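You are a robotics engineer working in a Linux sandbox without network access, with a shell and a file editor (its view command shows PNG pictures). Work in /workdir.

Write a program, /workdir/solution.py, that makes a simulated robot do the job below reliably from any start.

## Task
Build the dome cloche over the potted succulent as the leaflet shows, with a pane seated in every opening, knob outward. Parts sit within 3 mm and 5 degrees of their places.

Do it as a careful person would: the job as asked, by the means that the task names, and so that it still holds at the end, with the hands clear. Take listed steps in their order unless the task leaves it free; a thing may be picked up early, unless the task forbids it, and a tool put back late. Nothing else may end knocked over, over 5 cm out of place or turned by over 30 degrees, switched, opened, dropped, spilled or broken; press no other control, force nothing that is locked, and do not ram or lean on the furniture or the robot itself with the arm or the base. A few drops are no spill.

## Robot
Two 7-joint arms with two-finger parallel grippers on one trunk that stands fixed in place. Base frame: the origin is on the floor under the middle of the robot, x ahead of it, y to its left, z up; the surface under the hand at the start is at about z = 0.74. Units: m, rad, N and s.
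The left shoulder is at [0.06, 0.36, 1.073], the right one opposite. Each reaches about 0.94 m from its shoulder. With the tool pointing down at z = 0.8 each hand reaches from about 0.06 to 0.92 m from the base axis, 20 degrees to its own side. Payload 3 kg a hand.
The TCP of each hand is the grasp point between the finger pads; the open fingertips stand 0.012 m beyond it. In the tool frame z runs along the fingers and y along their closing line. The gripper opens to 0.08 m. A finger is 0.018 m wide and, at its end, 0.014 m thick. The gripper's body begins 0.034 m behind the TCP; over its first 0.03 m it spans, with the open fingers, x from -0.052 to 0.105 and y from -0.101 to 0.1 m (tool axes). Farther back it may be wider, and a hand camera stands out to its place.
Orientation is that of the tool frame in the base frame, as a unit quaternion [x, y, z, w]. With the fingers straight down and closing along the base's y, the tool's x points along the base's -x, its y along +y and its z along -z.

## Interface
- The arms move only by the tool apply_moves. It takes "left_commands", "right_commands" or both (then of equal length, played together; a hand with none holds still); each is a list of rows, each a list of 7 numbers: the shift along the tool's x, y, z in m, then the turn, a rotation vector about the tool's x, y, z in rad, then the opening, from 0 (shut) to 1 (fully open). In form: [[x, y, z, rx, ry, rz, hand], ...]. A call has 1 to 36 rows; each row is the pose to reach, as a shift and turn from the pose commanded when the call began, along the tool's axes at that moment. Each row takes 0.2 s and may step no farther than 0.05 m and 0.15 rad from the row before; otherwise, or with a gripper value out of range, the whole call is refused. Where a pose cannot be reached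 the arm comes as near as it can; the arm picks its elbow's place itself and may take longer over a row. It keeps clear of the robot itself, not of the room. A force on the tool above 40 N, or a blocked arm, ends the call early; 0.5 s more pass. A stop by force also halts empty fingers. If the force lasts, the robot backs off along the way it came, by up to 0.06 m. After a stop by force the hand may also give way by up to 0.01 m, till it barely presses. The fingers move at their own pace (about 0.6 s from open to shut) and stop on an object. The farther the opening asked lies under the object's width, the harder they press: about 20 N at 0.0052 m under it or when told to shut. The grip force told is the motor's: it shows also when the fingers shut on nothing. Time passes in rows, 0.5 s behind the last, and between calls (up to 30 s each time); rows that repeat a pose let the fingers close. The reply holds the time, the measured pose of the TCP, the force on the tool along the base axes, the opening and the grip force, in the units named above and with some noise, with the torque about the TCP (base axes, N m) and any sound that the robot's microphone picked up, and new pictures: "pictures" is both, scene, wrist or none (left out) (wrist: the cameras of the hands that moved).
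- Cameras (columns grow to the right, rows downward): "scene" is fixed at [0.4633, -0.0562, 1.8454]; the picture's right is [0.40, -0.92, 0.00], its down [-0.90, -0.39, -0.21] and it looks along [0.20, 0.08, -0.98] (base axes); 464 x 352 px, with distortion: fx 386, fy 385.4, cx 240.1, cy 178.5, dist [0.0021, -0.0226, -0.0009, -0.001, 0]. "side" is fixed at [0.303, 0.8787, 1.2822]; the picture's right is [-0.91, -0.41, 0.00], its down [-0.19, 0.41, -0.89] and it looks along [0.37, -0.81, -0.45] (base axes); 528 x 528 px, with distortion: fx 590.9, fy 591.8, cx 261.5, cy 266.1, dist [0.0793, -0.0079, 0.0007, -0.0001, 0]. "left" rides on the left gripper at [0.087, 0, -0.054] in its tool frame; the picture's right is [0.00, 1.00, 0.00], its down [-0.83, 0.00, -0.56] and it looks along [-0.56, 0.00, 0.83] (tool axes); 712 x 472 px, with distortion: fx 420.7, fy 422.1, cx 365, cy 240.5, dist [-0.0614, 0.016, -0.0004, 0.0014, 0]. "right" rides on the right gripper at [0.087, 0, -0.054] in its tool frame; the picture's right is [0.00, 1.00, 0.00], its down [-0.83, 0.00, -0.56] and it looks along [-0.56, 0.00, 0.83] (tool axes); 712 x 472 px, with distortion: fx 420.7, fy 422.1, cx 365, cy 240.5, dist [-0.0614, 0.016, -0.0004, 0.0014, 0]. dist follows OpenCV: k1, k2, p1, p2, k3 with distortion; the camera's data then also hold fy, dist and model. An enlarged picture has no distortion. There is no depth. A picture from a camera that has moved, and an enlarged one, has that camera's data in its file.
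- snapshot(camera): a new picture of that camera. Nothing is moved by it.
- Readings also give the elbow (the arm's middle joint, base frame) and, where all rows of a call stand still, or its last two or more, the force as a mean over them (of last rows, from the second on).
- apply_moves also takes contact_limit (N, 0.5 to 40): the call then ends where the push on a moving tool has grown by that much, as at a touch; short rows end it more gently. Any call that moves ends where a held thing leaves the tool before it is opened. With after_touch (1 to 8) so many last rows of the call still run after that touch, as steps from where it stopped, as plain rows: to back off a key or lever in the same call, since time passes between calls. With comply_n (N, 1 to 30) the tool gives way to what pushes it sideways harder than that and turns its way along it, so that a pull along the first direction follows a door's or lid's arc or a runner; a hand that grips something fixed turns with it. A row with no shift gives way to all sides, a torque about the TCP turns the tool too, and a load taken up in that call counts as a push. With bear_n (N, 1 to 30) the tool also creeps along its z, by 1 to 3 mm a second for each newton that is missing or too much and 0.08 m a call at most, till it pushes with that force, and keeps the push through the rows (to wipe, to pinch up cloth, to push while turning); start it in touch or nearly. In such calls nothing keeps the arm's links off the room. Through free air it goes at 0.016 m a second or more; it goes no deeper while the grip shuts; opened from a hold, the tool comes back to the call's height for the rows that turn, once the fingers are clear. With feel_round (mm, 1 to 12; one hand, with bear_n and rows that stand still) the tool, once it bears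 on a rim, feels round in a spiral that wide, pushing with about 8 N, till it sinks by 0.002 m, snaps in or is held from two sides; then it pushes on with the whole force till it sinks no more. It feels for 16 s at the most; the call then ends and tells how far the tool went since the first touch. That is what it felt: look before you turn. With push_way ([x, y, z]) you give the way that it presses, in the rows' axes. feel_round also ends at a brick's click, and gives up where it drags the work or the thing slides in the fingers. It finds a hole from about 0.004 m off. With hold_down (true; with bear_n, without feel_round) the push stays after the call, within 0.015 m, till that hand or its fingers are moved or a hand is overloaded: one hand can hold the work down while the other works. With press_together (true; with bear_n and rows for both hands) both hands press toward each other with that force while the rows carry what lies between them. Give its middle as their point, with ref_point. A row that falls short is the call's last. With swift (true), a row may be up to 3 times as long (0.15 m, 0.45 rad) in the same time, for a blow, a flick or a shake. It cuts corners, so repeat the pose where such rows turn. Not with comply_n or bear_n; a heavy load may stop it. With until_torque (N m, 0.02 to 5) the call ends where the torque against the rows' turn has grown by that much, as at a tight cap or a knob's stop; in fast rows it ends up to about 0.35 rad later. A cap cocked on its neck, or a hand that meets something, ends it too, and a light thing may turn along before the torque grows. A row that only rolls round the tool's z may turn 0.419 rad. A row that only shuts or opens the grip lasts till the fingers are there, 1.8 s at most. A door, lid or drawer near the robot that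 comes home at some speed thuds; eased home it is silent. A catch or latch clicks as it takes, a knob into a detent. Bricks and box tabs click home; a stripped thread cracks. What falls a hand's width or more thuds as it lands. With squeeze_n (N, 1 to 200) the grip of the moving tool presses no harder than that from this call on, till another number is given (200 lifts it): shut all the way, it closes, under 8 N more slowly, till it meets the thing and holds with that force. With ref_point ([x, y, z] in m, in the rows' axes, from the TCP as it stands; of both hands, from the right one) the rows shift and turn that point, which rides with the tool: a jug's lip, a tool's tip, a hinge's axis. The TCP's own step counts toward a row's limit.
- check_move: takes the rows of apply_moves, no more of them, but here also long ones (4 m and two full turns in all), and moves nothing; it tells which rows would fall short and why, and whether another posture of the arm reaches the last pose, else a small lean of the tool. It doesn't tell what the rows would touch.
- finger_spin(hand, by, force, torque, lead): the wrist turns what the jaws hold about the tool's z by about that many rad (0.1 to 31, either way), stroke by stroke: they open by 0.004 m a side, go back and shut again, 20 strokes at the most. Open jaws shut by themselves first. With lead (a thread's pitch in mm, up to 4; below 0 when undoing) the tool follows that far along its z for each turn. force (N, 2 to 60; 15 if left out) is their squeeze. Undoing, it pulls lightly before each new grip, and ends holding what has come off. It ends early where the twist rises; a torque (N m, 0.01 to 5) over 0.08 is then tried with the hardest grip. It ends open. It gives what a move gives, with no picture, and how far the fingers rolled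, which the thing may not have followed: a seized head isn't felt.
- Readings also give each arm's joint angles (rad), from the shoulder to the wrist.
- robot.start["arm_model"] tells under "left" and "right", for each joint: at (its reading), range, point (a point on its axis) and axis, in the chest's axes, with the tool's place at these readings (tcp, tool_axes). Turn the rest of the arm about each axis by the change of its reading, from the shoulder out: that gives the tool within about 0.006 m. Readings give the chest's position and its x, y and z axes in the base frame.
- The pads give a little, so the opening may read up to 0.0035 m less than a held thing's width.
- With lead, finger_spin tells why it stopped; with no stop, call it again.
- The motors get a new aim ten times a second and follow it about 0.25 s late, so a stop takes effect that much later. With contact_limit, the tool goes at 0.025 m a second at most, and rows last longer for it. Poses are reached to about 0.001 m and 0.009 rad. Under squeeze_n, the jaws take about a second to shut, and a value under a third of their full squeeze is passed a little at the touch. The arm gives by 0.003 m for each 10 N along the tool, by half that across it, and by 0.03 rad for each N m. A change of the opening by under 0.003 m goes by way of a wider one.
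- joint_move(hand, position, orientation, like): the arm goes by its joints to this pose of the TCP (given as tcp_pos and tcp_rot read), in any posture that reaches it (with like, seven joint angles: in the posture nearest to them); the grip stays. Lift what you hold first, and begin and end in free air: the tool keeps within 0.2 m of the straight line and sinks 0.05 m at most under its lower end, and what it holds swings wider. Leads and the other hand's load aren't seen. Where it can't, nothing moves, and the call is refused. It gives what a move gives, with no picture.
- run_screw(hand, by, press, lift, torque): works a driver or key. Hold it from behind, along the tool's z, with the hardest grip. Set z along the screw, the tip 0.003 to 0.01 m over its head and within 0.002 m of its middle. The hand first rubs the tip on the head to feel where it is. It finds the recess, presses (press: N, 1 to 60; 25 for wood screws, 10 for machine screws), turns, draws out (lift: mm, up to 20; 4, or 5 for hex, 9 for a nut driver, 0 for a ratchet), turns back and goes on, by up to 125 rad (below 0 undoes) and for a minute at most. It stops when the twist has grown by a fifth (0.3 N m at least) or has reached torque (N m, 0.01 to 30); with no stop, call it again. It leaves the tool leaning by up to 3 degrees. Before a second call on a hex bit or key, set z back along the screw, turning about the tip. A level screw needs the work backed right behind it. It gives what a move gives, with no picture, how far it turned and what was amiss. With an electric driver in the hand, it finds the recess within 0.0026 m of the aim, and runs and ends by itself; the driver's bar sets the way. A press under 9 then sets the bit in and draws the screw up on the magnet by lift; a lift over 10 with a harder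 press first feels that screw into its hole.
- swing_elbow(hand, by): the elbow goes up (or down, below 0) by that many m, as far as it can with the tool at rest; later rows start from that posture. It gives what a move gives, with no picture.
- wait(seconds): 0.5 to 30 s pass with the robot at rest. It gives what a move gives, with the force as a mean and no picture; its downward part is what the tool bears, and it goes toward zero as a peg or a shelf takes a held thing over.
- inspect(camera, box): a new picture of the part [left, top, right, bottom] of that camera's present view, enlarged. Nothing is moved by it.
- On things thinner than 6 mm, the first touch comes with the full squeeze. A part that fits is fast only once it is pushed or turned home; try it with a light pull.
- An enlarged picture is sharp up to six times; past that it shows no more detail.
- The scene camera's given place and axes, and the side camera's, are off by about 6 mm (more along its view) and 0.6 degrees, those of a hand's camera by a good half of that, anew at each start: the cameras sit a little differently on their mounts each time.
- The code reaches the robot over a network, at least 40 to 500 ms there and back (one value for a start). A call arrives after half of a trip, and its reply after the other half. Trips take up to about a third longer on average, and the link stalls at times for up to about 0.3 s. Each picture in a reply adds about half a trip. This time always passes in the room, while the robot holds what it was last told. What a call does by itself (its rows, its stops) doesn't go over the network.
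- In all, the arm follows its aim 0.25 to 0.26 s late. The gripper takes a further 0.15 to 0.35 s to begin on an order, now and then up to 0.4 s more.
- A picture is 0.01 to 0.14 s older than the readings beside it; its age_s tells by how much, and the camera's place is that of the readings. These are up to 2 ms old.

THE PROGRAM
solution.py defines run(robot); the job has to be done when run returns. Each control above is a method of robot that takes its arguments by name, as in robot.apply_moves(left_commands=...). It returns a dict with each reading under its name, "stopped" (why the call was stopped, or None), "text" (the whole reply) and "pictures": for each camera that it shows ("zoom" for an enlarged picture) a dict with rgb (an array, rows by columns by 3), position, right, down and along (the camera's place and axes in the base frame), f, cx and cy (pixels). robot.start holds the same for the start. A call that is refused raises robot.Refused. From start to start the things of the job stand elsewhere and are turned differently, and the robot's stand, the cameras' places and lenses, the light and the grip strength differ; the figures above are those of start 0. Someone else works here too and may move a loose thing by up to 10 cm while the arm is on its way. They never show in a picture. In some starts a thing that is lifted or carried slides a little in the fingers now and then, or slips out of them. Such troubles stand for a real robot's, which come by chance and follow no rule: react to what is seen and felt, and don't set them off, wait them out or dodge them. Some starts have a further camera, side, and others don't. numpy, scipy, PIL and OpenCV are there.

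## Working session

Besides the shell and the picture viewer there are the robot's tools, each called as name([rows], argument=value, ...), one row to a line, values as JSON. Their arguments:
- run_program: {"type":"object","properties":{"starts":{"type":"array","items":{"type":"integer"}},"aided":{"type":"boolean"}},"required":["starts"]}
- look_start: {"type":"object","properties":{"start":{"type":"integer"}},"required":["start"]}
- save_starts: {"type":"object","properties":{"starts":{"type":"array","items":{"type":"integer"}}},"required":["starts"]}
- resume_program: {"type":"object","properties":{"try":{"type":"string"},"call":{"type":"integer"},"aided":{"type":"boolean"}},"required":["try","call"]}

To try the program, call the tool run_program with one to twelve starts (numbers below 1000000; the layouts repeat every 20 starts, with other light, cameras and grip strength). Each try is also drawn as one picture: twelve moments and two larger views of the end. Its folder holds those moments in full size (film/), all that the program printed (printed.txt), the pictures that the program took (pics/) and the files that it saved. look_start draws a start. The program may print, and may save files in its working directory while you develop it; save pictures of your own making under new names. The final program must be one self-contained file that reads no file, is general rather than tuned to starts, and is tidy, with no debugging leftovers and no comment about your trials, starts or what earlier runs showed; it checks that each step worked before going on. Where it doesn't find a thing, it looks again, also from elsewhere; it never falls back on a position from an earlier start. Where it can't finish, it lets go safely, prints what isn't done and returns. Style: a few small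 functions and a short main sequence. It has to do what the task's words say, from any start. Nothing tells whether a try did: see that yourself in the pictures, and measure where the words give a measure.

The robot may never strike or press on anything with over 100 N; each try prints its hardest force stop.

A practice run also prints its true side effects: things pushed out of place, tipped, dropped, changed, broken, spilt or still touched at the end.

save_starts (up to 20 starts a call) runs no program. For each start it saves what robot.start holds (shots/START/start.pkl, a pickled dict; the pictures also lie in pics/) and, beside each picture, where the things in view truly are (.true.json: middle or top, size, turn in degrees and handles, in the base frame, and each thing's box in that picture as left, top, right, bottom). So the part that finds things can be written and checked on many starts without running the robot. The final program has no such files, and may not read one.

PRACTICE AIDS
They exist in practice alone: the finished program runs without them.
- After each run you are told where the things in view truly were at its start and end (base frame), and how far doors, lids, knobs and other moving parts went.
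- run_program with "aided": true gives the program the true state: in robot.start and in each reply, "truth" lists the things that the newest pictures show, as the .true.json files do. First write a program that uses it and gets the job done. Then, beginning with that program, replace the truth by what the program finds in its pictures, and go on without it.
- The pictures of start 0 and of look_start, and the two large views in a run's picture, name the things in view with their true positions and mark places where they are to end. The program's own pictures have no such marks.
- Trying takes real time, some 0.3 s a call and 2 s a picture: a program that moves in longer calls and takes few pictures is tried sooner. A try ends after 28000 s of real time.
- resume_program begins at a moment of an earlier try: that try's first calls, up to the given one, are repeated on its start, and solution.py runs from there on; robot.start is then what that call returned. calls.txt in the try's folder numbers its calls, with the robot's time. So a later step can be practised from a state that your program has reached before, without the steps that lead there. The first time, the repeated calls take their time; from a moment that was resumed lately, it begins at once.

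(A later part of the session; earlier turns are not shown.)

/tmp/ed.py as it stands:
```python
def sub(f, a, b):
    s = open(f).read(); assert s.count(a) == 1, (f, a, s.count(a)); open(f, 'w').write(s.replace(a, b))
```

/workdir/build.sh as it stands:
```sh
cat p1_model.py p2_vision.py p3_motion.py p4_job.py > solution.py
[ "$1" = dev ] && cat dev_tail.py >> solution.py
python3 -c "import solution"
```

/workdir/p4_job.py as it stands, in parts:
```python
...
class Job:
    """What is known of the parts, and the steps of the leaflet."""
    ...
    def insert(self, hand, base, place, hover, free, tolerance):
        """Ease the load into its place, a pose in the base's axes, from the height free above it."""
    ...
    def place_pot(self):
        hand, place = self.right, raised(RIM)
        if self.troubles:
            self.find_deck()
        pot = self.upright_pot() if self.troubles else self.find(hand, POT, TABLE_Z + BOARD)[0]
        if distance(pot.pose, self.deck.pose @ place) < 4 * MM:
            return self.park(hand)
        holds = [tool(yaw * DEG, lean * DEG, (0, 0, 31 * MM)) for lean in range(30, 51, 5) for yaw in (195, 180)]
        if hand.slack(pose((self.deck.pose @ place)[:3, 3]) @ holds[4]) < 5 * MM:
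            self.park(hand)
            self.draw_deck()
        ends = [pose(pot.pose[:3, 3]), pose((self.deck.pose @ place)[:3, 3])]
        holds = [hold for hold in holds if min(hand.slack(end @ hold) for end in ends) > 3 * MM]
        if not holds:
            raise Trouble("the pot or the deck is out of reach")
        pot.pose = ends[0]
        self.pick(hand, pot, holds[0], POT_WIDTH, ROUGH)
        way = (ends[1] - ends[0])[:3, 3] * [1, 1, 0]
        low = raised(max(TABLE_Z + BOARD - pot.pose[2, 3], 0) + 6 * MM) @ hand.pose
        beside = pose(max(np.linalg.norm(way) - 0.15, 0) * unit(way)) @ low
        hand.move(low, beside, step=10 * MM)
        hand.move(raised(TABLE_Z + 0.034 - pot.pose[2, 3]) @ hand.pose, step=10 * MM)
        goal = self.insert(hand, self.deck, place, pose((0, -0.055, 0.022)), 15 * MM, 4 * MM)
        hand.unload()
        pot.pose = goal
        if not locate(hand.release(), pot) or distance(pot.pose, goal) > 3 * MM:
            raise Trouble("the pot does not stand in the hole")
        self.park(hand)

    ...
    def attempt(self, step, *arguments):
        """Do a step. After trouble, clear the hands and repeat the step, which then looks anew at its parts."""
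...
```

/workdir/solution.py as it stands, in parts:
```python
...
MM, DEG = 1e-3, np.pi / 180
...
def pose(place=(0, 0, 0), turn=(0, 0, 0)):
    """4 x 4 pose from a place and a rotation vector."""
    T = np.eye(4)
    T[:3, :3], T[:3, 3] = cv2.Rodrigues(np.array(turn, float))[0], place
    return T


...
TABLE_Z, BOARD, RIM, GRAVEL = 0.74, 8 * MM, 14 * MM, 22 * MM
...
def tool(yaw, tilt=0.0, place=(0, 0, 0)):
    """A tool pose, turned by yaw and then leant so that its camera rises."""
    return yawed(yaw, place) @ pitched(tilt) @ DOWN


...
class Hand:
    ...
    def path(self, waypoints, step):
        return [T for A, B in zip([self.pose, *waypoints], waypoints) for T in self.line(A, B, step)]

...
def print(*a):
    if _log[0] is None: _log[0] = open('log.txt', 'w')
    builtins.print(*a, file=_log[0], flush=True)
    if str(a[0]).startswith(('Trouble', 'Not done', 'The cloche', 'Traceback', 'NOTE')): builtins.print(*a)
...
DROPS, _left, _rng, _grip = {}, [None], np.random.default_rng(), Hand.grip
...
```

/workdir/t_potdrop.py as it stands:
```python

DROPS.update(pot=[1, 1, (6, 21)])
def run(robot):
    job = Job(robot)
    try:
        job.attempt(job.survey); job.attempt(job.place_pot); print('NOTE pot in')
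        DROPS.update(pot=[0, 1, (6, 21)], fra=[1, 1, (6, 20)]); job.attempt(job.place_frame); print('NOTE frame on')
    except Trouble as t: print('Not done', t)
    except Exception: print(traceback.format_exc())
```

```bash
cd /workdir; N=40 python3 runstat.py 21 | grep -v "standing<\|pane_in<"; grep -B36 -A28 "pot does not go" runs/021_start205/log.txt | cut -c1-170 | sed 's/ q\[.*\] / /' | head -70
```

```text
021_start106 t 602 BUILT presses 13 | min: fram:standing 0.64 fram:measure 0.67
  t128 slid? 31 five [0.1 0.4 0.3] [-0.3 -0.5  5. ]
021_start118 t 606 BUILT presses 13 | min: pot:standing 0.53 fram:standing 0.60 fram:measure 0.64
021_start205 t 742 BUILT presses 16 | min: pot:standing 0.58 fram:standing 0.66 fram:measure 0.64
  t82 slid? 15 pot [ 2.5 -0.   0.8] [-0.  0.  0.]
  t108 Trouble: the pot does not go in
  t731 slid? 148 five [-1.1  0.8  1.7] [ 2.1  0.1 -4.8]
021_start207 t 738 BUILT presses 13 | min: pot:standing 0.47 fram:standing 0.65 fram:measure 0.65
  t349 slid? 72 five [ 0.  -1.   4.4] [-0.2 -0.4 -7.6]
  t578 slid? 118 six- [-0.2 -2.9 -0.3] [-0.2 -0.3  0.1]
021_start209 t 596 BUILT presses 13 | min: fram:measure 0.64
  t131 slid? 31 five [-0.4  0.5  1.2] [-0.3 -0.6  4.2]
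  t226 slid? 56 five [ 0.1 -1.9  0.7] [ 0.2 -0.2 -5.3]
  t323 slid? 77 five [-0.2  0.   0.9] [ 0.1 -0.4  4.8]
  t585 slid? 139 five [-0.  -1.1  0.9] [-1.5 -0.9  3.6]
021_start210 t 608 BUILT presses 13 | min: pot:standing 0.47 fram:standing 0.64 fram:measure 0.67
021_start212 t 701 BUILT presses 13 | min: 
021_start216 t 704 BUILT presses 13 | min: pot:standing 0.61 fram:standing 0.64 fram:measure 0.65
  t261 slid? 61 five [ 0.3 -0.   1.3] [-0.1 -0.  -5.6]
021_start222 t 656 BUILT presses 13 | min: fram:standing 0.65 fram:measure 0.62 fram:find_dome 0.67 fram:pane_in 0.63
  t505 NO 122 six- s0.00 pick<glaze
  t505 Trouble: the six-sided pane is not where it was
  t587 slid? 140 six- [-1.5 -0.4  2.9] [-1.  -2.2  2.1]
  t612 Trouble: the five-sided pane slipped out of the fingers
  t645 slid? 154 five [-1.4 -0.3  3.6] [ 0.5 -0.2 -0.8]
021_start225 t 624 BUILT presses 13 | min: fram:standing 0.60 fram:measure 0.64 fram:turn_deck 0.62
021_start232 t 596 BUILT presses 13 | min: fram:standing 0.54 fram:measure 0.63
021_start237 t 623 BUILT presses 13 | min: fram:standing 0.62 fram:measure 0.66
t59 l move<draw_deck<place_pot n3 [767.2 126.3 841.3] y-19.8 t0.3 e[0.1 0.6 0.5] op0.0/18 F[ 1.4 -0.2  0.8] M0.02 
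t61 l move<travel<look n9 [ 711.5  249.3 1068.7] y0.0 t20.0 e[-0.5 -0.7 -2.3] op0.0/18 F[1.1 0.3 0.3] M0.04 
  LOC 12 deck ok s0.99 [766.4 127.  740.6] y20.0 t0.0 moved [-3.8  0.2  0.6] [-0. -0.  2.] (standing<find)
t64 l move<travel<look n8 [755.9 134.4 902.4] y-39.9 t15.2 e[ 0.8 -1.1 -0.8] op0.0/19 F[-0.6 -0.8  0. ] M0.01 
  LOC 13 deck ok s0.99 [766.4 126.  740. ] y19.9 t0.0 moved [-0.4 -1.   0. ] [-0. -0. -0.] (find_deck<draw_deck)
t68 l move<travel<park n9 [621.  421.9 948.7] y-45.0 t0.2 e[0.6 2.1 1.3] op0.0/18 F[-0.1 -0.6 -0.1] M0.03 
t71 r move<travel<pick n12 [817.  -69.8 843.2] y-164.8 t29.8 e[-1.9 -1.9  0.4] op63.9/0 F[-0.2 -0.4  0. ] M0.04 
  LOC 14 pot ok s0.89 [852.9 -63.4 746.8] y0.0 t0.0 moved [-2.3 -1.9 -1.8] [0. 0. 0.] (pick<place_pot)
t72 r move<pick<place_pot n3 [840.7 -67.6 801. ] y-164.8 t30.0 e[-0.1  0.8 -0.5] op63.9/0 F[-0.5  0.5  0.4] M0.04 
t74 r press<pick<place_pot n7 [853.1 -62.8 779.7] y-165.4 t30.0 e[ 0.7 -0.6 -0.4] op63.9/0 F[0.6 0.4 0.6] M0.03 
t76 r grip<pick<place_pot n2 [853.2 -62.9 779.7] y-165.4 t30.0 e[0.1 0.1 0. ] op46.1/23 F[-0.4  0.2  1.1] M0.05 
t78 r move<place_pot<attempt n8 [829.5 -11.6 784.4] y-165.4 t30.0 e[-0.   0.9  1.5] op46.1/22 F[-0.5 -1.1 -1.2] M0.01 
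t80 r move<place_pot<attempt n4 [829.4 -11.6 806.6] y-165.4 t30.0 e[ 0.4 -0.  -0.8] op46.1/22 F[-0.2  1.1 -1.3] M0.05 
t82 r move<insert<place_pot n8 [770.7  71.6 806.6] y-160.4 t30.2 e[-1.2 -0.   0.6] op46.1/22 F[ 0.1  0.6 -0.8] M0.02 
  LOC 15 pot ok s0.82 [773.1  71.7 775.4] y4.8 t0.5 moved [ 2.5 -0.   0.8] [-0.  0.  0.] (measure<insert)
  LOC 16 deck ok s1.00 [767.  125.8 739.8] y19.6 t0.0 moved [ 0.5 -0.4 -0.3] [ 0.  -0.  -0.3] (measure<insert)
  ERR [  1.7 -54.4  21.7] [-0.3 -0.4  0.2]
t84 r move<insert<place_pot n4 [764.8 127.2 802.4] y-160.5 t29.8 e[ 1.7 -1.6 -1.8] op46.1/22 F[-0.3  0.5 -0.6] M0.04 
t86 r press<insert<place_pot n17 [765.3 125.9 791.4] y-160.6 t29.8 e[ 4.5 -0.2 -6.6] op46.1/22 F[-0.4  1.5  0.7] M0.07 stopped in ro
t89 r bear<insert<place_pot n10 [765.3 125.9 791.3] y-160.6 t29.9 e[-0.   0.   0.1] op46.1/22 F[-1.5 -0.3  4.2] M0.11 
t90 r move<insert<place_pot n3 [764.1 125.7 798.3] y-160.9 t29.7 e[-1.4 -0.3  1.1] op46.1/22 F[-0.7  0.2 -0.4] M0.04 
t92 r move<insert<place_pot n5 [768.2  70.6 807.1] y-160.7 t30.1 e[-0.8 -0.2 -0.7] op46.1/22 F[-0.1 -0.3 -1.5] M0.03 
  LOC 17 pot ok s0.82 [770.4  70.5 774.7] y4.7 t0.2 moved [-0.7  0.4  1. ] [-0.  0. -0.] (measure<insert)
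  LOC 18 deck ok s1.00 [766.8 125.5 739.8] y19.7 t0.0 moved [-0.2 -0.2  0. ] [-0. -0.  0.] (measure<insert)
  ERR [ -0.9 -55.1  21. ] [ 0.2 -0.   0.1]
t94 r move<insert<place_pot n4 [765.3 125.7 800.6] y-160.7 t30.1 e[0.3 0.2 0.8] op46.1/22 F[ 0.6 -0.8 -0.7] M0.08 
t96 r press<insert<place_pot n15 [765.3 125.7 793.7] y-160.8 t30.0 e[ 5.1  0.2 -7.5] op46.1/22 F[-0.5  0.4 -1.1] M0.04 stopped in ro
t98 r move<insert<place_pot n3 [764.6 125.8 801. ] y-160.6 t30.1 e[-0.1 -0.1  0.2] op46.1/22 F[-0.4 -0.8 -0.4] M0.02 
t99 r move<insert<place_pot n5 [768.7  72.2 806.6] y-160.8 t30.1 e[-0.7 -1.4  1.4] op46.1/22 F[ 0.4  0.7 -1.1] M0.01 
  LOC 19 pot ok s0.94 [770.6  72.3 773. ] y4.6 t0.1 moved [-0.8 -0.4  0.9] [-0.  0. -0.] (measure<insert)
  LOC 20 deck ok s1.00 [766.8 125.6 739.8] y19.7 t0.1 moved [-0.   0.2 -0. ] [-0. -0. -0.] (measure<insert)
  ERR [ -0.5 -53.5  19.3] [ 0.1 -0.  -0.1]
t101 r move<insert<place_pot n4 [765.3 124.6 803. ] y-160.8 t30.1 e[ 0.4  1.1 -0.5] op46.1/22 F[-0.2  0.1 -1.1] M0.04 
t103 r press<insert<place_pot n16 [765.7 125.2 794.4] y-160.8 t30.1 e[ 4.9  0.6 -7.1] op46.1/22 F[-0.9 -0.3  0.1] M0.06 stopped in r
t106 r bear<insert<place_pot n10 [765.2 125.9 791.5] y-160.8 t30.1 e[-1.7 -0.8  2.4] op46.1/23 F[-1.2  1.   2.9] M0.08 
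t108 r move<insert<place_pot n4 [764.8 125.2 800.4] y-160.8 t30.1 e[-1.1  0.4  1.6] op46.0/22 F[ 0.3 -1.3 -0.3] M0.04 
Trouble: the pot does not go in
t109 r move<put_down<clear_hands n6 [758.2 122.9 848.8] y-160.8 t30.1 e[ 0.7 -0.1 -0.1] op46.0/22 F[ 1.3 -0.5 -1. ] M0.04 
t112 r move<travel<put_down n9 [850.5 -64.3 818.7] y-165.4 t30.0 e[ 0.4  0.7 -2.2] op46.0/22 F[ 0.6 -0.4 -0.9] M0.02 
t118 r press<put_down<clear_hands n36 [851.3 -62.5 785.6] y-165.4 t30.0 e[ 4.4 -0.9 -6.7] op46.0/23 F[ 0.2 -0.1 -0.3] M0.02 stopped 
t120 r release<put_down<clear_hands n2 [851.3 -62.6 785.6] y-165.4 t30.0 e[-0.   0.1 -0. ] op55.6/0 F[-0.2 -0.3  0.1] M0.03 
t122 r move<release<put_down n6 [814.7 -72.2 849.9] y-165.4 t30.0 e[-0.7 -0.3  0.4] op55.6/0 F[0.4 0.  0.1] M0.05 
t123 r release<clear_hands<attempt n2 [814.7 -72.1 849.8] y-165.4 t29.8 e[-0.  -0.1  0.1] op65.9/0 F[-0.3 -0.5 -0.3] M0.03 
t125 r move<release<clear_hands n7 [778.2 -82.1 916.6] y-165.4 t29.8 e[ 0.4  0.1 -1.8] op65.9/0 F[-0.2 -0.3 -0.7] M0.03 
t128 r move<travel<park n11 [ 621.3 -240.6  948.9] y150.2 t0.3 e[ 1.4 -0.1  1.1] op65.9/0 F[-0.4  0.4  0.5] M0.05 
t131 l move<travel<look n11 [ 710.6  249.3 1067.9] y-0.2 t19.9 e[ 0.1 -0.7 -1.3] op0.0/18 F[ 0.3 -0.2  0. ] M0.02 
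  LOC 21 deck ok s0.99 [767.  127.1 740.8] y20.0 t0.0 moved [-3.1  0.   0.8] [-0. -0.  2.] (standing<find)
t134 l move<travel<look n8 [760.1 134.  900.6] y-39.9 t15.1 e[-2.6  0.9  0.2] op0.0/18 F[0.3 0.1 0.1] M0.02 
  LOC 22 deck ok s0.99 [766.2 126.  740. ] y20.0 t0.0 moved [-1.1 -0.8  0. ] [-0. -0.  0.] (find_deck<place_pot)
t137 l move<travel<park n10 [617.5 421.7 951.1] y-45.0 t0.3 e[ 3.  -0.6 -1.1] op0.0/17 F[ 0.9  0.7 -0.4] M0.04 
t139 r move<travel<look n9 [ 749.9 -181.2 1068.8] y175.1 t24.8 e[-1.1  0.3 -0.4] op65.9/0 F[ 0.1  0.7 -0.2] M0.04 
t142 r move<travel<look n8 [832.8 -63.5 894. ] y-170.1 t25.1 e[-0.3 -0.4  0.6] op65.9/0 F[ 0.8  0.9 -0.2] M0.03 
t144 r move<travel<look n7 [775.2 -75.1 862.4] y-169.9 t59.6 e[1.9 1.  0. ] op65.9/0 F[ 1.3 -0.4 -0.8] M0.04 
  MADE 23 pot s0.68 [856.1 -63.9 748.5] y108.3 t5.6 truth ([0.853, -0.063, 0.776], 0)
t149 r move<travel<pick n7 [817.8 -73.3 843.5] y-164.9 t30.2 e[-0.2  0.7  0.8] op63.6/0 F[-0.6  0.  -0.5] M0.04 
  LOC 24 pot ok s0.95 [853.2 -63.3 746.9] y0.0 t0.0 moved [-0.4 -0.3 -1.5] [0. 0. 0.] (pick<place_pot)
t150 r move<pick<place_pot n3 [840.4 -67.4 799.2] y-165.1 t30.0 e[-1.6  0.6  0.8] op63.6/0 F[-1.2  0.1  0.6] M0.02 
t152 r press<pick<place_pot n6 [854.2 -62.  779.7] y-165.4 t30.0 e[ 1.5 -1.   0. ] op63.6/0 F[ 0.7  0.3 -0.3] M0.04 
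t154 r grip<pick<place_pot n2 [854.1 -61.9 779.8] y-165.4 t30.0 e[-0.  -0.1 -0.1] op45.8/23 F[0.3 0.4 0. ] M0.03 
t156 r move<place_pot<attempt n8 [829.5  -9.7 785.6] y-165.4 t30.0 e[-0.4  0.5  0. ] op45.8/23 F[-0.3  0.5  0. ] M0.03 
t158 r move<place_pot<attempt n4 [829.5  -9.2 806.1] y-165.4 t30.0 e[ 0.3 -0.5 -0.2] op45.8/23 F[-0.3 -0.3 -0.9] M0.04 
t160 r move<insert<place_pot n8 [771.7  70.4 808.5] y-160.1 t30.2 e[-0.4  2.1 -1. ] op45.8/23 F[-0.1  0.3 -0.2] M0.03 
  LOC 25 pot ok s1.00 [770.6  69.9 776.4] y5.3 t0.2 moved [-0.3 -1.1  0.2] [-0.  0.  0.] (measure<insert)
  LOC 26 deck ok s1.00 [767.  125.7 739.9] y19.6 t0.0 moved [ 0.7 -0.5 -0.1] [-0.  -0.  -0.4] (measure<insert)
  ERR [ -1.  -56.   22.5] [ 0.1 -0.2  0.7]
```

```bash
cd /workdir && sh build.sh dev && sed -i 's/DROPS.update(pot=\[1, 1, (6, 21)\])/DROPS.update(pot=[1, 1, (6, 24)])/; s/fra=\[1, 1, (6, 20)\]/fra=[1, 1, (7, 24)]/' t_potdrop.py && cat t_potdrop.py >> solution.py
```

```text
(no output)
```

run_program(starts=[300,301,303,304,307,308,309,311,313,315], aided=true)

```text
start 300: the program ran to its end; ended at 218 s after 77 calls; force stops 0; side effects: none; picture: runs/022_start300/film.png
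truly, at the start (base frame, m): cloche deck middle [0.763, 0.124, 0.751], turned -101.0 degrees; dome frame middle [0.74, 0.389, 0.792], turned -91.0 degrees; potted succulent middle [0.886, -0.114, 0.776], turned 85.0 degrees; five-sided pane middle [0.721, -0.192, 0.757], turned 85.0 degrees; six-sided pane middle [0.65, -0.094, 0.757], turned 122.0 degrees; six-sided pane middle [0.635, -0.272, 0.757], turned 109.0 degrees; six-sided pane middle [0.8, -0.196, 0.757], turned 118.0 degrees; six-sided pane middle [0.871, -0.292, 0.757], turned 115.0 degrees; six-sided pane middle [0.714, -0.278, 0.757], turned 122.0 degrees; five-sided pane middle [0.642, -0.186, 0.757], turned 79.0 degrees; five-sided pane middle [0.729, -0.104, 0.757], turned 88.0 degrees; five-sided pane middle [0.807, -0.11, 0.757], turned 85.0 degrees; five-sided pane middle [0.793, -0.288, 0.757], turned 92.0 degrees; five-sided pane middle [0.878, -0.206, 0.757], turned 79.0 degrees; dome pane board middle [0.761, -0.193, 0.744], turned -95.0 degrees
truly, at the end (base frame, m): cloche deck middle [0.763, 0.124, 0.751], turned -101.0 degrees; dome frame middle [0.763, 0.128, 0.806], turned -101.0 degrees; potted succulent middle [0.764, 0.125, 0.782], turned 98.0 degrees; five-sided pane middle [0.721, -0.192, 0.757], turned 85.0 degrees; six-sided pane middle [0.65, -0.094, 0.757], turned 122.0 degrees; six-sided pane middle [0.635, -0.272, 0.757], turned 109.0 degrees; six-sided pane middle [0.8, -0.196, 0.757], turned 118.0 degrees; six-sided pane middle [0.871, -0.292, 0.757], turned 115.0 degrees; six-sided pane middle [0.714, -0.278, 0.757], turned 122.0 degrees; five-sided pane middle [0.642, -0.186, 0.757], turned 79.0 degrees; five-sided pane middle [0.729, -0.104, 0.757], turned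 88.0 degrees; five-sided pane middle [0.807, -0.11, 0.757], turned 85.0 degrees; five-sided pane middle [0.793, -0.288, 0.757], turned 92.0 degrees; five-sided pane middle [0.878, -0.206, 0.757], turned 79.0 degrees; dome pane board middle [0.761, -0.193, 0.744], turned -95.0 degrees; cloche leaflet middle [1.064, 0.054, 0.873], turned -91.0 degrees
Trouble: (simulated) the pot slipped out
NOTE pot in
Trouble: (simulated) the frame slipped out
NOTE frame on

start 301: the program ran to its end; ended at 232 s after 78 calls; force stops 0; side effects: none; picture: runs/022_start301/film.png
truly, at the start (base frame, m): cloche deck middle [0.794, 0.11, 0.751], turned -88.0 degrees; dome frame middle [0.716, 0.401, 0.792], turned -89.0 degrees; potted succulent middle [0.871, -0.101, 0.776], turned 89.0 degrees; five-sided pane middle [0.711, -0.19, 0.757], turned 89.0 degrees; six-sided pane middle [0.634, -0.097, 0.757], turned 126.0 degrees; six-sided pane middle [0.631, -0.275, 0.757], turned 113.0 degrees; six-sided pane middle [0.791, -0.188, 0.757], turned 122.0 degrees; six-sided pane middle [0.868, -0.279, 0.757], turned 119.0 degrees; six-sided pane middle [0.71, -0.276, 0.757], turned 126.0 degrees; five-sided pane middle [0.632, -0.189, 0.757], turned 83.0 degrees; five-sided pane middle [0.713, -0.101, 0.757], turned 92.0 degrees; five-sided pane middle [0.792, -0.102, 0.757], turned 89.0 degrees; five-sided pane middle [0.79, -0.28, 0.757], turned 96.0 degrees; five-sided pane middle [0.869, -0.192, 0.757], turned 83.0 degrees; dome pane board middle [0.751, -0.188, 0.744], turned -91.0 degrees
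truly, at the end (base frame, m): cloche deck middle [0.794, 0.11, 0.751], turned -88.0 degrees; dome frame middle [0.794, 0.114, 0.806], turned -88.0 degrees; potted succulent middle [0.795, 0.11, 0.782], turned 105.0 degrees; five-sided pane middle [0.711, -0.19, 0.757], turned 89.0 degrees; six-sided pane middle [0.634, -0.097, 0.757], turned 126.0 degrees; six-sided pane middle [0.631, -0.275, 0.757], turned 113.0 degrees; six-sided pane middle [0.791, -0.188, 0.757], turned 122.0 degrees; six-sided pane middle [0.868, -0.279, 0.757], turned 119.0 degrees; six-sided pane middle [0.71, -0.276, 0.757], turned 126.0 degrees; five-sided pane middle [0.632, -0.189, 0.757], turned 83.0 degrees; five-sided pane middle [0.713, -0.101, 0.757], turned 92.0 degrees; five-sided pane middle [0.792, -0.102, 0.757], turned 89.0 degrees; five-sided pane middle [0.79, -0.28, 0.757], turned 96.0 degrees; five-sided pane middle [0.869, -0.192, 0.757], turned 83.0 degrees; dome pane board middle [0.751, -0.188, 0.744], turned -91.0 degrees; cloche leaflet middle [1.098, 0.106, 0.873], turned -96.0 degrees
Trouble: (simulated) the pot slipped out
NOTE pot in
Trouble: (simulated) the frame slipped out
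NOTE frame on

start 303: the program ran to its end; ended at 284 s after 103 calls; force stops 0; side effects: none; picture: runs/022_start303/film.png
truly, at the start (base frame, m): cloche deck middle [0.796, 0.109, 0.751], turned -96.0 degrees; dome frame middle [0.747, 0.402, 0.792], turned -90.0 degrees; potted succulent middle [0.874, -0.106, 0.776], turned 90.0 degrees; five-sided pane middle [0.716, -0.197, 0.757], turned 90.0 degrees; six-sided pane middle [0.637, -0.106, 0.757], turned 127.0 degrees; six-sided pane middle [0.637, -0.284, 0.757], turned 114.0 degrees; six-sided pane middle [0.795, -0.195, 0.757], turned 123.0 degrees; six-sided pane middle [0.874, -0.284, 0.757], turned 120.0 degrees; six-sided pane middle [0.716, -0.284, 0.757], turned 127.0 degrees; five-sided pane middle [0.636, -0.197, 0.757], turned 84.0 degrees; five-sided pane middle [0.716, -0.108, 0.757], turned 93.0 degrees; five-sided pane middle [0.795, -0.108, 0.757], turned 90.0 degrees; five-sided pane middle [0.795, -0.286, 0.757], turned 97.0 degrees; five-sided pane middle [0.873, -0.197, 0.757], turned 84.0 degrees; dome pane board middle [0.755, -0.195, 0.744], turned -90.0 degrees
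truly, at the end (base frame, m): cloche deck middle [0.796, 0.109, 0.751], turned -96.0 degrees; dome frame middle [0.747, 0.402, 0.792], turned -90.0 degrees; potted succulent middle [0.851, -0.022, 0.769], turned 44.0 degrees; five-sided pane middle [0.716, -0.197, 0.757], turned 90.0 degrees; six-sided pane middle [0.637, -0.106, 0.757], turned 127.0 degrees; six-sided pane middle [0.637, -0.284, 0.757], turned 114.0 degrees; six-sided pane middle [0.795, -0.195, 0.757], turned 123.0 degrees; six-sided pane middle [0.874, -0.284, 0.757], turned 120.0 degrees; six-sided pane middle [0.716, -0.284, 0.757], turned 127.0 degrees; five-sided pane middle [0.636, -0.197, 0.757], turned 84.0 degrees; five-sided pane middle [0.716, -0.108, 0.757], turned 93.0 degrees; five-sided pane middle [0.795, -0.108, 0.757], turned 90.0 degrees; five-sided pane middle [0.795, -0.286, 0.757], turned 97.0 degrees; five-sided pane middle [0.873, -0.197, 0.757], turned 84.0 degrees; dome pane board middle [0.755, -0.195, 0.744], turned -90.0 degrees; cloche leaflet middle [1.096, 0.111, 0.873], turned -85.0 degrees
Trouble: (simulated) the pot slipped out
Trouble: the fingers met something on the way to the pot
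Trouble: the fingers met something on the way to the pot
Trouble: the fingers met something on the way to the pot
Trouble: the fingers met something on the way to the pot
Trouble: the fingers met something on the way to the pot
Trouble: the fingers met something on the way to the pot
Trouble: the fingers met something on the way to the pot
Not done place pot

start 304: the program ran to its end; ended at 226 s after 77 calls; force stops 0; side effects: none; picture: runs/022_start304/film.png
truly, at the start (base frame, m): cloche deck middle [0.803, 0.111, 0.751], turned -96.0 degrees; dome frame middle [0.749, 0.384, 0.792], turned -97.0 degrees; potted succulent middle [0.881, -0.107, 0.776], turned 90.0 degrees; five-sided pane middle [0.723, -0.198, 0.757], turned 90.0 degrees; six-sided pane middle [0.644, -0.105, 0.757], turned 127.0 degrees; six-sided pane middle [0.643, -0.283, 0.757], turned 114.0 degrees; six-sided pane middle [0.802, -0.195, 0.757], turned 123.0 degrees; six-sided pane middle [0.88, -0.285, 0.757], turned 120.0 degrees; six-sided pane middle [0.722, -0.284, 0.757], turned 127.0 degrees; five-sided pane middle [0.644, -0.197, 0.757], turned 84.0 degrees; five-sided pane middle [0.723, -0.109, 0.757], turned 93.0 degrees; five-sided pane middle [0.802, -0.109, 0.757], turned 90.0 degrees; five-sided pane middle [0.802, -0.287, 0.757], turned 97.0 degrees; five-sided pane middle [0.881, -0.199, 0.757], turned 84.0 degrees; dome pane board middle [0.762, -0.195, 0.744], turned -90.0 degrees
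truly, at the end (base frame, m): cloche deck middle [0.803, 0.111, 0.751], turned -96.0 degrees; dome frame middle [0.804, 0.115, 0.806], turned -96.0 degrees; potted succulent middle [0.804, 0.111, 0.782], turned 77.0 degrees; five-sided pane middle [0.723, -0.198, 0.757], turned 90.0 degrees; six-sided pane middle [0.644, -0.105, 0.757], turned 127.0 degrees; six-sided pane middle [0.643, -0.283, 0.757], turned 114.0 degrees; six-sided pane middle [0.802, -0.195, 0.757], turned 123.0 degrees; six-sided pane middle [0.88, -0.285, 0.757], turned 120.0 degrees; six-sided pane middle [0.722, -0.284, 0.757], turned 127.0 degrees; five-sided pane middle [0.644, -0.197, 0.757], turned 84.0 degrees; five-sided pane middle [0.723, -0.109, 0.757], turned 93.0 degrees; five-sided pane middle [0.802, -0.109, 0.757], turned 90.0 degrees; five-sided pane middle [0.802, -0.287, 0.757], turned 97.0 degrees; five-sided pane middle [0.881, -0.199, 0.757], turned 84.0 degrees; dome pane board middle [0.762, -0.195, 0.744], turned -90.0 degrees; cloche leaflet middle [1.067, 0.119, 0.873], turned -89.0 degrees
Trouble: (simulated) the pot slipped out
NOTE pot in
Trouble: (simulated) the frame slipped out
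NOTE frame on

start 307: the program ran to its end; ended at 304 s after 100 calls; force stops 0; side effects: none; picture: runs/022_start307/film.png
truly, at the start (base frame, m): cloche deck middle [0.809, 0.144, 0.751], turned -89.0 degrees; dome frame middle [0.753, 0.403, 0.792], turned -86.0 degrees; potted succulent middle [0.856, -0.075, 0.776], turned 95.0 degrees; five-sided pane middle [0.707, -0.18, 0.757], turned 95.0 degrees; six-sided pane middle [0.62, -0.095, 0.757], turned 132.0 degrees; six-sided pane middle [0.635, -0.272, 0.757], turned 119.0 degrees; six-sided pane middle [0.785, -0.17, 0.757], turned 128.0 degrees; six-sided pane middle [0.871, -0.252, 0.757], turned 125.0 degrees; six-sided pane middle [0.714, -0.266, 0.757], turned 132.0 degrees; five-sided pane middle [0.628, -0.186, 0.757], turned 89.0 degrees; five-sided pane middle [0.699, -0.091, 0.757], turned 98.0 degrees; five-sided pane middle [0.778, -0.084, 0.757], turned 95.0 degrees; five-sided pane middle [0.793, -0.262, 0.757], turned 102.0 degrees; five-sided pane middle [0.864, -0.166, 0.757], turned 89.0 degrees; dome pane board middle [0.746, -0.174, 0.744], turned -85.0 degrees
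truly, at the end (base frame, m): cloche deck middle [0.775, 0.133, 0.751], turned -89.0 degrees; dome frame middle [0.774, 0.137, 0.806], turned -89.0 degrees; potted succulent middle [0.775, 0.133, 0.782], turned 99.0 degrees; five-sided pane middle [0.707, -0.18, 0.757], turned 95.0 degrees; six-sided pane middle [0.62, -0.095, 0.757], turned 132.0 degrees; six-sided pane middle [0.635, -0.272, 0.757], turned 119.0 degrees; six-sided pane middle [0.785, -0.17, 0.757], turned 128.0 degrees; six-sided pane middle [0.871, -0.252, 0.757], turned 125.0 degrees; six-sided pane middle [0.714, -0.266, 0.757], turned 132.0 degrees; five-sided pane middle [0.628, -0.186, 0.757], turned 89.0 degrees; five-sided pane middle [0.699, -0.091, 0.757], turned 98.0 degrees; five-sided pane middle [0.778, -0.084, 0.757], turned 95.0 degrees; five-sided pane middle [0.793, -0.262, 0.757], turned 102.0 degrees; five-sided pane middle [0.864, -0.166, 0.757], turned 89.0 degrees; dome pane board middle [0.746, -0.174, 0.744], turned -85.0 degrees; cloche leaflet middle [1.081, 0.076, 0.873], turned -79.0 degrees
Trouble: (simulated) the pot slipped out
Trouble: the fingers met something on the way to the pot
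NOTE pot in
Trouble: (simulated) the frame slipped out
Trouble: the frame slipped out of the fingers
NOTE frame on

start 308: the program ran to its end; ended at 246 s after 78 calls; force stops 0; side effects: none; picture: runs/022_start308/film.png
truly, at the start (base frame, m): cloche deck middle [0.778, 0.097, 0.751], turned -95.0 degrees; dome frame middle [0.762, 0.386, 0.792], turned -71.0 degrees; potted succulent middle [0.874, -0.106, 0.776], turned 90.0 degrees; five-sided pane middle [0.716, -0.198, 0.757], turned 90.0 degrees; six-sided pane middle [0.637, -0.106, 0.757], turned 127.0 degrees; six-sided pane middle [0.637, -0.284, 0.757], turned 114.0 degrees; six-sided pane middle [0.795, -0.195, 0.757], turned 123.0 degrees; six-sided pane middle [0.874, -0.284, 0.757], turned 120.0 degrees; six-sided pane middle [0.716, -0.284, 0.757], turned 127.0 degrees; five-sided pane middle [0.636, -0.198, 0.757], turned 84.0 degrees; five-sided pane middle [0.716, -0.109, 0.757], turned 93.0 degrees; five-sided pane middle [0.795, -0.109, 0.757], turned 90.0 degrees; five-sided pane middle [0.795, -0.287, 0.757], turned 97.0 degrees; five-sided pane middle [0.873, -0.198, 0.757], turned 84.0 degrees; dome pane board middle [0.755, -0.195, 0.744], turned -90.0 degrees
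truly, at the end (base frame, m): cloche deck middle [0.778, 0.097, 0.751], turned -95.0 degrees; dome frame middle [0.779, 0.1, 0.806], turned -95.0 degrees; potted succulent middle [0.778, 0.097, 0.782], turned 87.0 degrees; five-sided pane middle [0.716, -0.198, 0.757], turned 90.0 degrees; six-sided pane middle [0.636, -0.106, 0.757], turned 127.0 degrees; six-sided pane middle [0.636, -0.284, 0.757], turned 114.0 degrees; six-sided pane middle [0.794, -0.195, 0.757], turned 123.0 degrees; six-sided pane middle [0.873, -0.284, 0.757], turned 120.0 degrees; six-sided pane middle [0.715, -0.284, 0.757], turned 127.0 degrees; five-sided pane middle [0.636, -0.198, 0.757], turned 84.0 degrees; five-sided pane middle [0.716, -0.109, 0.757], turned 93.0 degrees; five-sided pane middle [0.795, -0.109, 0.757], turned 90.0 degrees; five-sided pane middle [0.795, -0.287, 0.757], turned 97.0 degrees; five-sided pane middle [0.873, -0.198, 0.757], turned 84.0 degrees; dome pane board middle [0.755, -0.195, 0.744], turned -90.0 degrees; cloche leaflet middle [1.075, 0.119, 0.873], turned -91.0 degrees
Trouble: (simulated) the pot slipped out
NOTE pot in
Trouble: (simulated) the frame slipped out
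Trouble: the frame is not where it was
NOTE frame on

start 309: the program ran to its end; ended at 209 s after 73 calls; force stops 0; side effects: none; picture: runs/022_start309/film.png
truly, at the start (base frame, m): cloche deck middle [0.741, 0.142, 0.751], turned -90.0 degrees; dome frame middle [0.769, 0.4, 0.792], turned -92.0 degrees; potted succulent middle [0.883, -0.116, 0.776], turned 82.0 degrees; five-sided pane middle [0.714, -0.185, 0.757], turned 82.0 degrees; six-sided pane middle [0.649, -0.083, 0.757], turned 119.0 degrees; six-sided pane middle [0.624, -0.259, 0.757], turned 106.0 degrees; six-sided pane middle [0.793, -0.193, 0.757], turned 115.0 degrees; six-sided pane middle [0.859, -0.292, 0.757], turned 112.0 degrees; six-sided pane middle [0.702, -0.27, 0.757], turned 119.0 degrees; five-sided pane middle [0.636, -0.174, 0.757], turned 76.0 degrees; five-sided pane middle [0.727, -0.097, 0.757], turned 85.0 degrees; five-sided pane middle [0.805, -0.107, 0.757], turned 82.0 degrees; five-sided pane middle [0.78, -0.284, 0.757], turned 89.0 degrees; five-sided pane middle [0.87, -0.207, 0.757], turned 76.0 degrees; dome pane board middle [0.754, -0.188, 0.744], turned -98.0 degrees
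truly, at the end (base frame, m): cloche deck middle [0.741, 0.142, 0.751], turned -90.0 degrees; dome frame middle [0.742, 0.146, 0.806], turned -90.0 degrees; potted succulent middle [0.741, 0.142, 0.782], turned 85.0 degrees; five-sided pane middle [0.714, -0.185, 0.757], turned 82.0 degrees; six-sided pane middle [0.649, -0.083, 0.757], turned 119.0 degrees; six-sided pane middle [0.624, -0.259, 0.757], turned 106.0 degrees; six-sided pane middle [0.793, -0.193, 0.757], turned 115.0 degrees; six-sided pane middle [0.859, -0.292, 0.757], turned 112.0 degrees; six-sided pane middle [0.702, -0.27, 0.757], turned 119.0 degrees; five-sided pane middle [0.636, -0.174, 0.757], turned 76.0 degrees; five-sided pane middle [0.727, -0.097, 0.757], turned 85.0 degrees; five-sided pane middle [0.805, -0.107, 0.757], turned 82.0 degrees; five-sided pane middle [0.78, -0.284, 0.757], turned 89.0 degrees; five-sided pane middle [0.87, -0.207, 0.757], turned 76.0 degrees; dome pane board middle [0.754, -0.188, 0.744], turned -98.0 degrees; cloche leaflet middle [1.107, 0.113, 0.873], turned -101.0 degrees
Trouble: (simulated) the pot slipped out
NOTE pot in
Trouble: (simulated) the frame slipped out
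NOTE frame on

start 311: the program ran to its end; ended at 254 s after 73 calls; force stops 0; side effects: none; picture: runs/022_start311/film.png
truly, at the start (base frame, m): cloche deck middle [0.753, 0.116, 0.751], turned -76.0 degrees; dome frame middle [0.731, 0.391, 0.792], turned -87.0 degrees; potted succulent middle [0.874, -0.106, 0.776], turned 90.0 degrees; five-sided pane middle [0.716, -0.197, 0.757], turned 90.0 degrees; six-sided pane middle [0.637, -0.106, 0.757], turned 127.0 degrees; six-sided pane middle [0.637, -0.284, 0.757], turned 114.0 degrees; six-sided pane middle [0.795, -0.195, 0.757], turned 123.0 degrees; six-sided pane middle [0.874, -0.284, 0.757], turned 120.0 degrees; six-sided pane middle [0.716, -0.284, 0.757], turned 127.0 degrees; five-sided pane middle [0.636, -0.197, 0.757], turned 84.0 degrees; five-sided pane middle [0.716, -0.108, 0.757], turned 93.0 degrees; five-sided pane middle [0.795, -0.108, 0.757], turned 90.0 degrees; five-sided pane middle [0.795, -0.286, 0.757], turned 97.0 degrees; five-sided pane middle [0.873, -0.197, 0.757], turned 84.0 degrees; dome pane board middle [0.755, -0.195, 0.744], turned -90.0 degrees
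truly, at the end (base frame, m): cloche deck middle [0.753, 0.116, 0.751], turned -76.0 degrees; dome frame middle [0.752, 0.12, 0.806], turned -76.0 degrees; potted succulent middle [0.753, 0.116, 0.782], turned 92.0 degrees; five-sided pane middle [0.716, -0.197, 0.757], turned 90.0 degrees; six-sided pane middle [0.637, -0.106, 0.757], turned 127.0 degrees; six-sided pane middle [0.637, -0.284, 0.757], turned 114.0 degrees; six-sided pane middle [0.795, -0.195, 0.757], turned 123.0 degrees; six-sided pane middle [0.874, -0.284, 0.757], turned 120.0 degrees; six-sided pane middle [0.716, -0.284, 0.757], turned 127.0 degrees; five-sided pane middle [0.636, -0.197, 0.757], turned 84.0 degrees; five-sided pane middle [0.716, -0.108, 0.757], turned 93.0 degrees; five-sided pane middle [0.795, -0.108, 0.757], turned 90.0 degrees; five-sided pane middle [0.795, -0.286, 0.757], turned 97.0 degrees; five-sided pane middle [0.873, -0.197, 0.757], turned 84.0 degrees; dome pane board middle [0.755, -0.195, 0.744], turned -90.0 degrees; cloche leaflet middle [1.062, 0.064, 0.873], turned -82.0 degrees
Trouble: (simulated) the pot slipped out
NOTE pot in
Trouble: (simulated) the frame slipped out
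NOTE frame on

start 313: the program ran to its end; ended at 255 s after 79 calls; force stops 0; side effects: none; picture: runs/022_start313/film.png
truly, at the start (base frame, m): cloche deck middle [0.751, 0.09, 0.751], turned -89.0 degrees; dome frame middle [0.753, 0.396, 0.792], turned -72.0 degrees; potted succulent middle [0.874, -0.106, 0.776], turned 90.0 degrees; five-sided pane middle [0.716, -0.198, 0.757], turned 90.0 degrees; six-sided pane middle [0.637, -0.106, 0.757], turned 127.0 degrees; six-sided pane middle [0.637, -0.284, 0.757], turned 114.0 degrees; six-sided pane middle [0.795, -0.195, 0.757], turned 123.0 degrees; six-sided pane middle [0.874, -0.284, 0.757], turned 120.0 degrees; six-sided pane middle [0.716, -0.284, 0.757], turned 127.0 degrees; five-sided pane middle [0.636, -0.198, 0.757], turned 84.0 degrees; five-sided pane middle [0.716, -0.109, 0.757], turned 93.0 degrees; five-sided pane middle [0.795, -0.109, 0.757], turned 90.0 degrees; five-sided pane middle [0.795, -0.287, 0.757], turned 97.0 degrees; five-sided pane middle [0.873, -0.198, 0.757], turned 84.0 degrees; dome pane board middle [0.755, -0.195, 0.744], turned -90.0 degrees
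truly, at the end (base frame, m): cloche deck middle [0.751, 0.09, 0.751], turned -89.0 degrees; dome frame middle [0.752, 0.094, 0.806], turned -89.0 degrees; potted succulent middle [0.751, 0.09, 0.782], turned 97.0 degrees; five-sided pane middle [0.716, -0.198, 0.757], turned 90.0 degrees; six-sided pane middle [0.636, -0.106, 0.757], turned 127.0 degrees; six-sided pane middle [0.637, -0.284, 0.757], turned 114.0 degrees; six-sided pane middle [0.794, -0.195, 0.757], turned 123.0 degrees; six-sided pane middle [0.874, -0.284, 0.757], turned 120.0 degrees; six-sided pane middle [0.716, -0.284, 0.757], turned 127.0 degrees; five-sided pane middle [0.636, -0.198, 0.757], turned 84.0 degrees; five-sided pane middle [0.716, -0.109, 0.757], turned 93.0 degrees; five-sided pane middle [0.795, -0.109, 0.757], turned 90.0 degrees; five-sided pane middle [0.795, -0.287, 0.757], turned 97.0 degrees; five-sided pane middle [0.873, -0.198, 0.757], turned 84.0 degrees; dome pane board middle [0.755, -0.195, 0.744], turned -90.0 degrees; cloche leaflet middle [1.098, 0.075, 0.873], turned -105.0 degrees
Trouble: (simulated) the pot slipped out
NOTE pot in
Trouble: (simulated) the frame slipped out
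NOTE frame on

start 315: the program ran to its end; ended at 225 s after 76 calls; force stops 0; side effects: none; picture: runs/022_start315/film.png
truly, at the start (base frame, m): cloche deck middle [0.765, 0.112, 0.751], turned -88.0 degrees; dome frame middle [0.728, 0.4, 0.792], turned -94.0 degrees; potted succulent middle [0.881, -0.11, 0.776], turned 86.0 degrees; five-sided pane middle [0.716, -0.19, 0.757], turned 86.0 degrees; six-sided pane middle [0.644, -0.093, 0.757], turned 123.0 degrees; six-sided pane middle [0.632, -0.271, 0.757], turned 110.0 degrees; six-sided pane middle [0.795, -0.193, 0.757], turned 119.0 degrees; six-sided pane middle [0.868, -0.287, 0.757], turned 116.0 degrees; six-sided pane middle [0.71, -0.276, 0.757], turned 123.0 degrees; five-sided pane middle [0.637, -0.185, 0.757], turned 80.0 degrees; five-sided pane middle [0.723, -0.101, 0.757], turned 89.0 degrees; five-sided pane middle [0.802, -0.107, 0.757], turned 86.0 degrees; five-sided pane middle [0.789, -0.285, 0.757], turned 93.0 degrees; five-sided pane middle [0.874, -0.201, 0.757], turned 80.0 degrees; dome pane board middle [0.756, -0.19, 0.744], turned -94.0 degrees
truly, at the end (base frame, m): cloche deck middle [0.765, 0.112, 0.751], turned -88.0 degrees; dome frame middle [0.765, 0.116, 0.806], turned -88.0 degrees; potted succulent middle [0.765, 0.113, 0.782], turned 91.0 degrees; five-sided pane middle [0.716, -0.19, 0.757], turned 86.0 degrees; six-sided pane middle [0.644, -0.093, 0.757], turned 123.0 degrees; six-sided pane middle [0.632, -0.271, 0.757], turned 110.0 degrees; six-sided pane middle [0.795, -0.193, 0.757], turned 119.0 degrees; six-sided pane middle [0.868, -0.287, 0.757], turned 116.0 degrees; six-sided pane middle [0.71, -0.276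, 0.757], turned 123.0 degrees; five-sided pane middle [0.637, -0.185, 0.757], turned 80.0 degrees; five-sided pane middle [0.723, -0.101, 0.757], turned 89.0 degrees; five-sided pane middle [0.802, -0.107, 0.757], turned 86.0 degrees; five-sided pane middle [0.789, -0.285, 0.757], turned 93.0 degrees; five-sided pane middle [0.874, -0.201, 0.757], turned 80.0 degrees; dome pane board middle [0.756, -0.19, 0.744], turned -94.0 degrees; cloche leaflet middle [1.072, 0.149, 0.873], turned -85.0 degrees
Trouble: (simulated) the pot slipped out
NOTE pot in
Trouble: (simulated) the frame slipped out
NOTE frame on
```

```bash
cd /workdir && sh build.sh dev; for d in runs/022_start*; do echo $d; grep "DROPPED\|MADE\|NOTE\|Trouble\|Not done" $d/log.txt | grep -v simulated | cut -c1-130 | head -12; done
```

```text
runs/022_start300
  DROPPED pot [770.8  69.9 775. ] y6.9 t0.2
  MADE 14 pot s0.85 [785.2  59.9 762.4] y-118.1 t1.3 truth ([0.784, 0.06, 0.79], 0)
NOTE pot in
  DROPPED frame [754.1 237.7 824.4] y11.9 t0.5
  MADE 26 pot s0.80 [760.3 125.2 754.2] y-155.4 t6.6 truth ([0.764, 0.125, 0.782], 0)
NOTE frame on
runs/022_start301
  DROPPED pot [795.7  91.7 771. ] y4.5 t0.1
  MADE 16 pot s0.81 [796.6  77.3 761.9] y38.8 t1.6 truth ([0.795, 0.076, 0.79], 0)
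NOTE pot in
  DROPPED frame [762.8 225.1 823.6] y19.0 t0.2
  MADE 28 pot s0.77 [791.9 109.9 753.8] y39.4 t6.3 truth ([0.795, 0.11, 0.782], 0)
NOTE frame on
runs/022_start303
  DROPPED pot [829.7  -3.3 774.6] y-0.9 t0.1
  MADE 15 pot s0.75 [853.7 -22.6 740.6] y-116.4 t4.0 truth ([0.851, -0.022, 0.769], 0)
Trouble: the fingers met something on the way to the pot
  MADE 19 pot s0.75 [854.7 -22.7 740.6] y159.1 t6.7 truth ([0.851, -0.022, 0.769], 0)
Trouble: the fingers met something on the way to the pot
  MADE 23 pot s0.78 [854.3 -22.2 741.2] y46.1 t5.4 truth ([0.851, -0.022, 0.769], 0)
Trouble: the fingers met something on the way to the pot
  MADE 27 pot s0.75 [854.6 -21.7 740.4] y-33.1 t6.2 truth ([0.851, -0.022, 0.769], 0)
Trouble: the fingers met something on the way to the pot
  MADE 31 pot s0.79 [854.5 -21.4 740.7] y114.4 t6.3 truth ([0.851, -0.022, 0.769], 0)
Trouble: the fingers met something on the way to the pot
  MADE 35 pot s0.78 [854.4 -22.6 740.6] y159.0 t5.5 truth ([0.851, -0.022, 0.769], 0)
runs/022_start304
  DROPPED pot [806.9  40.6 777. ] y-2.2 t0.2
  MADE 15 pot s0.80 [819.8  27.8 762.2] y-118.0 t2.7 truth ([0.819, 0.028, 0.79], 0)
NOTE pot in
  DROPPED frame [800.8 129.5 821.3] y12.3 t0.3
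  MADE 27 pot s0.82 [801.8 108.2 753.6] y3.5 t5.1 truth ([0.804, 0.111, 0.782], 0)
NOTE frame on
runs/022_start307
  DROPPED pot [830.   -9.9 753.3] y0.0 t0.1
  MADE 17 pot s0.82 [830.3  -3.8 740.8] y-173.0 t1.8 truth ([0.829, -0.004, 0.769], 0)
Trouble: the fingers met something on the way to the pot
  MADE 21 pot s0.80 [830.9  -3.9 740.9] y110.1 t3.5 truth ([0.829, -0.004, 0.769], 0)
NOTE pot in
  DROPPED frame [775.2 130.9 788.2] y19.0 t0.1
Trouble: the frame slipped out of the fingers
  MADE 35 pot s0.81 [778.4 131.5 754.5] y137.9 t6.6 truth ([0.775, 0.133, 0.782], 0)
NOTE frame on
runs/022_start308
  DROPPED pot [775.6  42.6 777.1] y-1.6 t0.1
  MADE 15 pot s0.78 [790.2  30.5 761.9] y-142.8 t6.5 truth ([0.788, 0.031, 0.79], 0)
NOTE pot in
  DROPPED frame [771.3 239.6 825.1] y25.6 t0.5
Trouble: the frame is not where it was
  MADE 30 pot s0.67 [776.6  98.3 753.6] y39.6 t2.9 truth ([0.778, 0.097, 0.782], 0)
NOTE frame on
runs/022_start309
  DROPPED pot [813.8  10.1 754.7] y0.0 t0.0
  MADE 15 pot s0.77 [816.    6.4 740.1] y107.5 t0.2 truth ([0.815, 0.006, 0.769], 0)
NOTE pot in
  DROPPED frame [756.4 279.5 824.4] y16.9 t0.4
  MADE 27 pot s0.80 [739.5 140.4 753.6] y-49.6 t5.3 truth ([0.741, 0.142, 0.782], 0)
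NOTE frame on
runs/022_start311
  DROPPED pot [828.8 -23.2 755. ] y-0.1 t0.0
  MADE 15 pot s0.81 [836.  -34.2 741. ] y-121.0 t1.5 truth ([0.835, -0.034, 0.769], 0)
NOTE pot in
  DROPPED frame [751.8 114.2 824.3] y31.7 t0.5
  MADE 27 pot s0.76 [750.5 115.  753.8] y110.2 t5.6 truth ([0.753, 0.116, 0.782], 0)
NOTE frame on
runs/022_start313
  DROPPED pot [781.8  11.5 774.4] y2.7 t0.4
  MADE 15 pot s0.88 [792.6   3.  762.2] y51.7 t2.6 truth ([0.791, 0.003, 0.79], 0)
NOTE pot in
  DROPPED frame [752.6  89.1 788.9] y18.9 t0.2
  MADE 27 pot s0.82 [751.   91.3 753.9] y-96.0 t2.2 truth ([0.751, 0.09, 0.782], 0)
NOTE frame on
runs/022_start315
  DROPPED pot [834.4 -22.5 773.8] y-0.1 t0.3
  MADE 15 pot s0.83 [835.4 -20.7 740.2] y-93.6 t0.5 truth ([0.834, -0.022, 0.769], 0)
NOTE pot in
  DROPPED frame [720.6 306.  823.4] y17.0 t0.5
  MADE 27 pot s0.77 [764.9 109.2 753.8] y-117.8 t7.1 truth ([0.765, 0.113, 0.782], 0)
NOTE frame on
```

```bash
cd /workdir && python3 - <<'E'
import sys; sys.path.insert(0,'/tmp')
from ed import sub
sub('p4_job.py','''        holds = [tool(yaw * DEG, lean * DEG, (0, 0, 31 * MM)) for lean in range(30, 51, 5) for yaw in (195, 180)]
''','''        height = max(31 * MM, TABLE_Z + GRAVEL + 17 * MM - pot.pose[2, 3])      # the fingertips clear the gravel
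        holds = [tool(yaw * DEG, lean * DEG, (0, 0, height)) for lean in range(30, 51, 5) for yaw in (195, 180)]
''')
E
sh build.sh dev && cat >> solution.py <<'E'

DROPS.update(pot=[1, 1, (9, 14)])
def run(robot):
    job = Job(robot)
    try:
        job.attempt(job.survey); job.attempt(job.place_pot); print('NOTE pot in')
    except Trouble as t: print('Not done', t)
    except Exception: print(traceback.format_exc())
E
```

```text
(no output)
```

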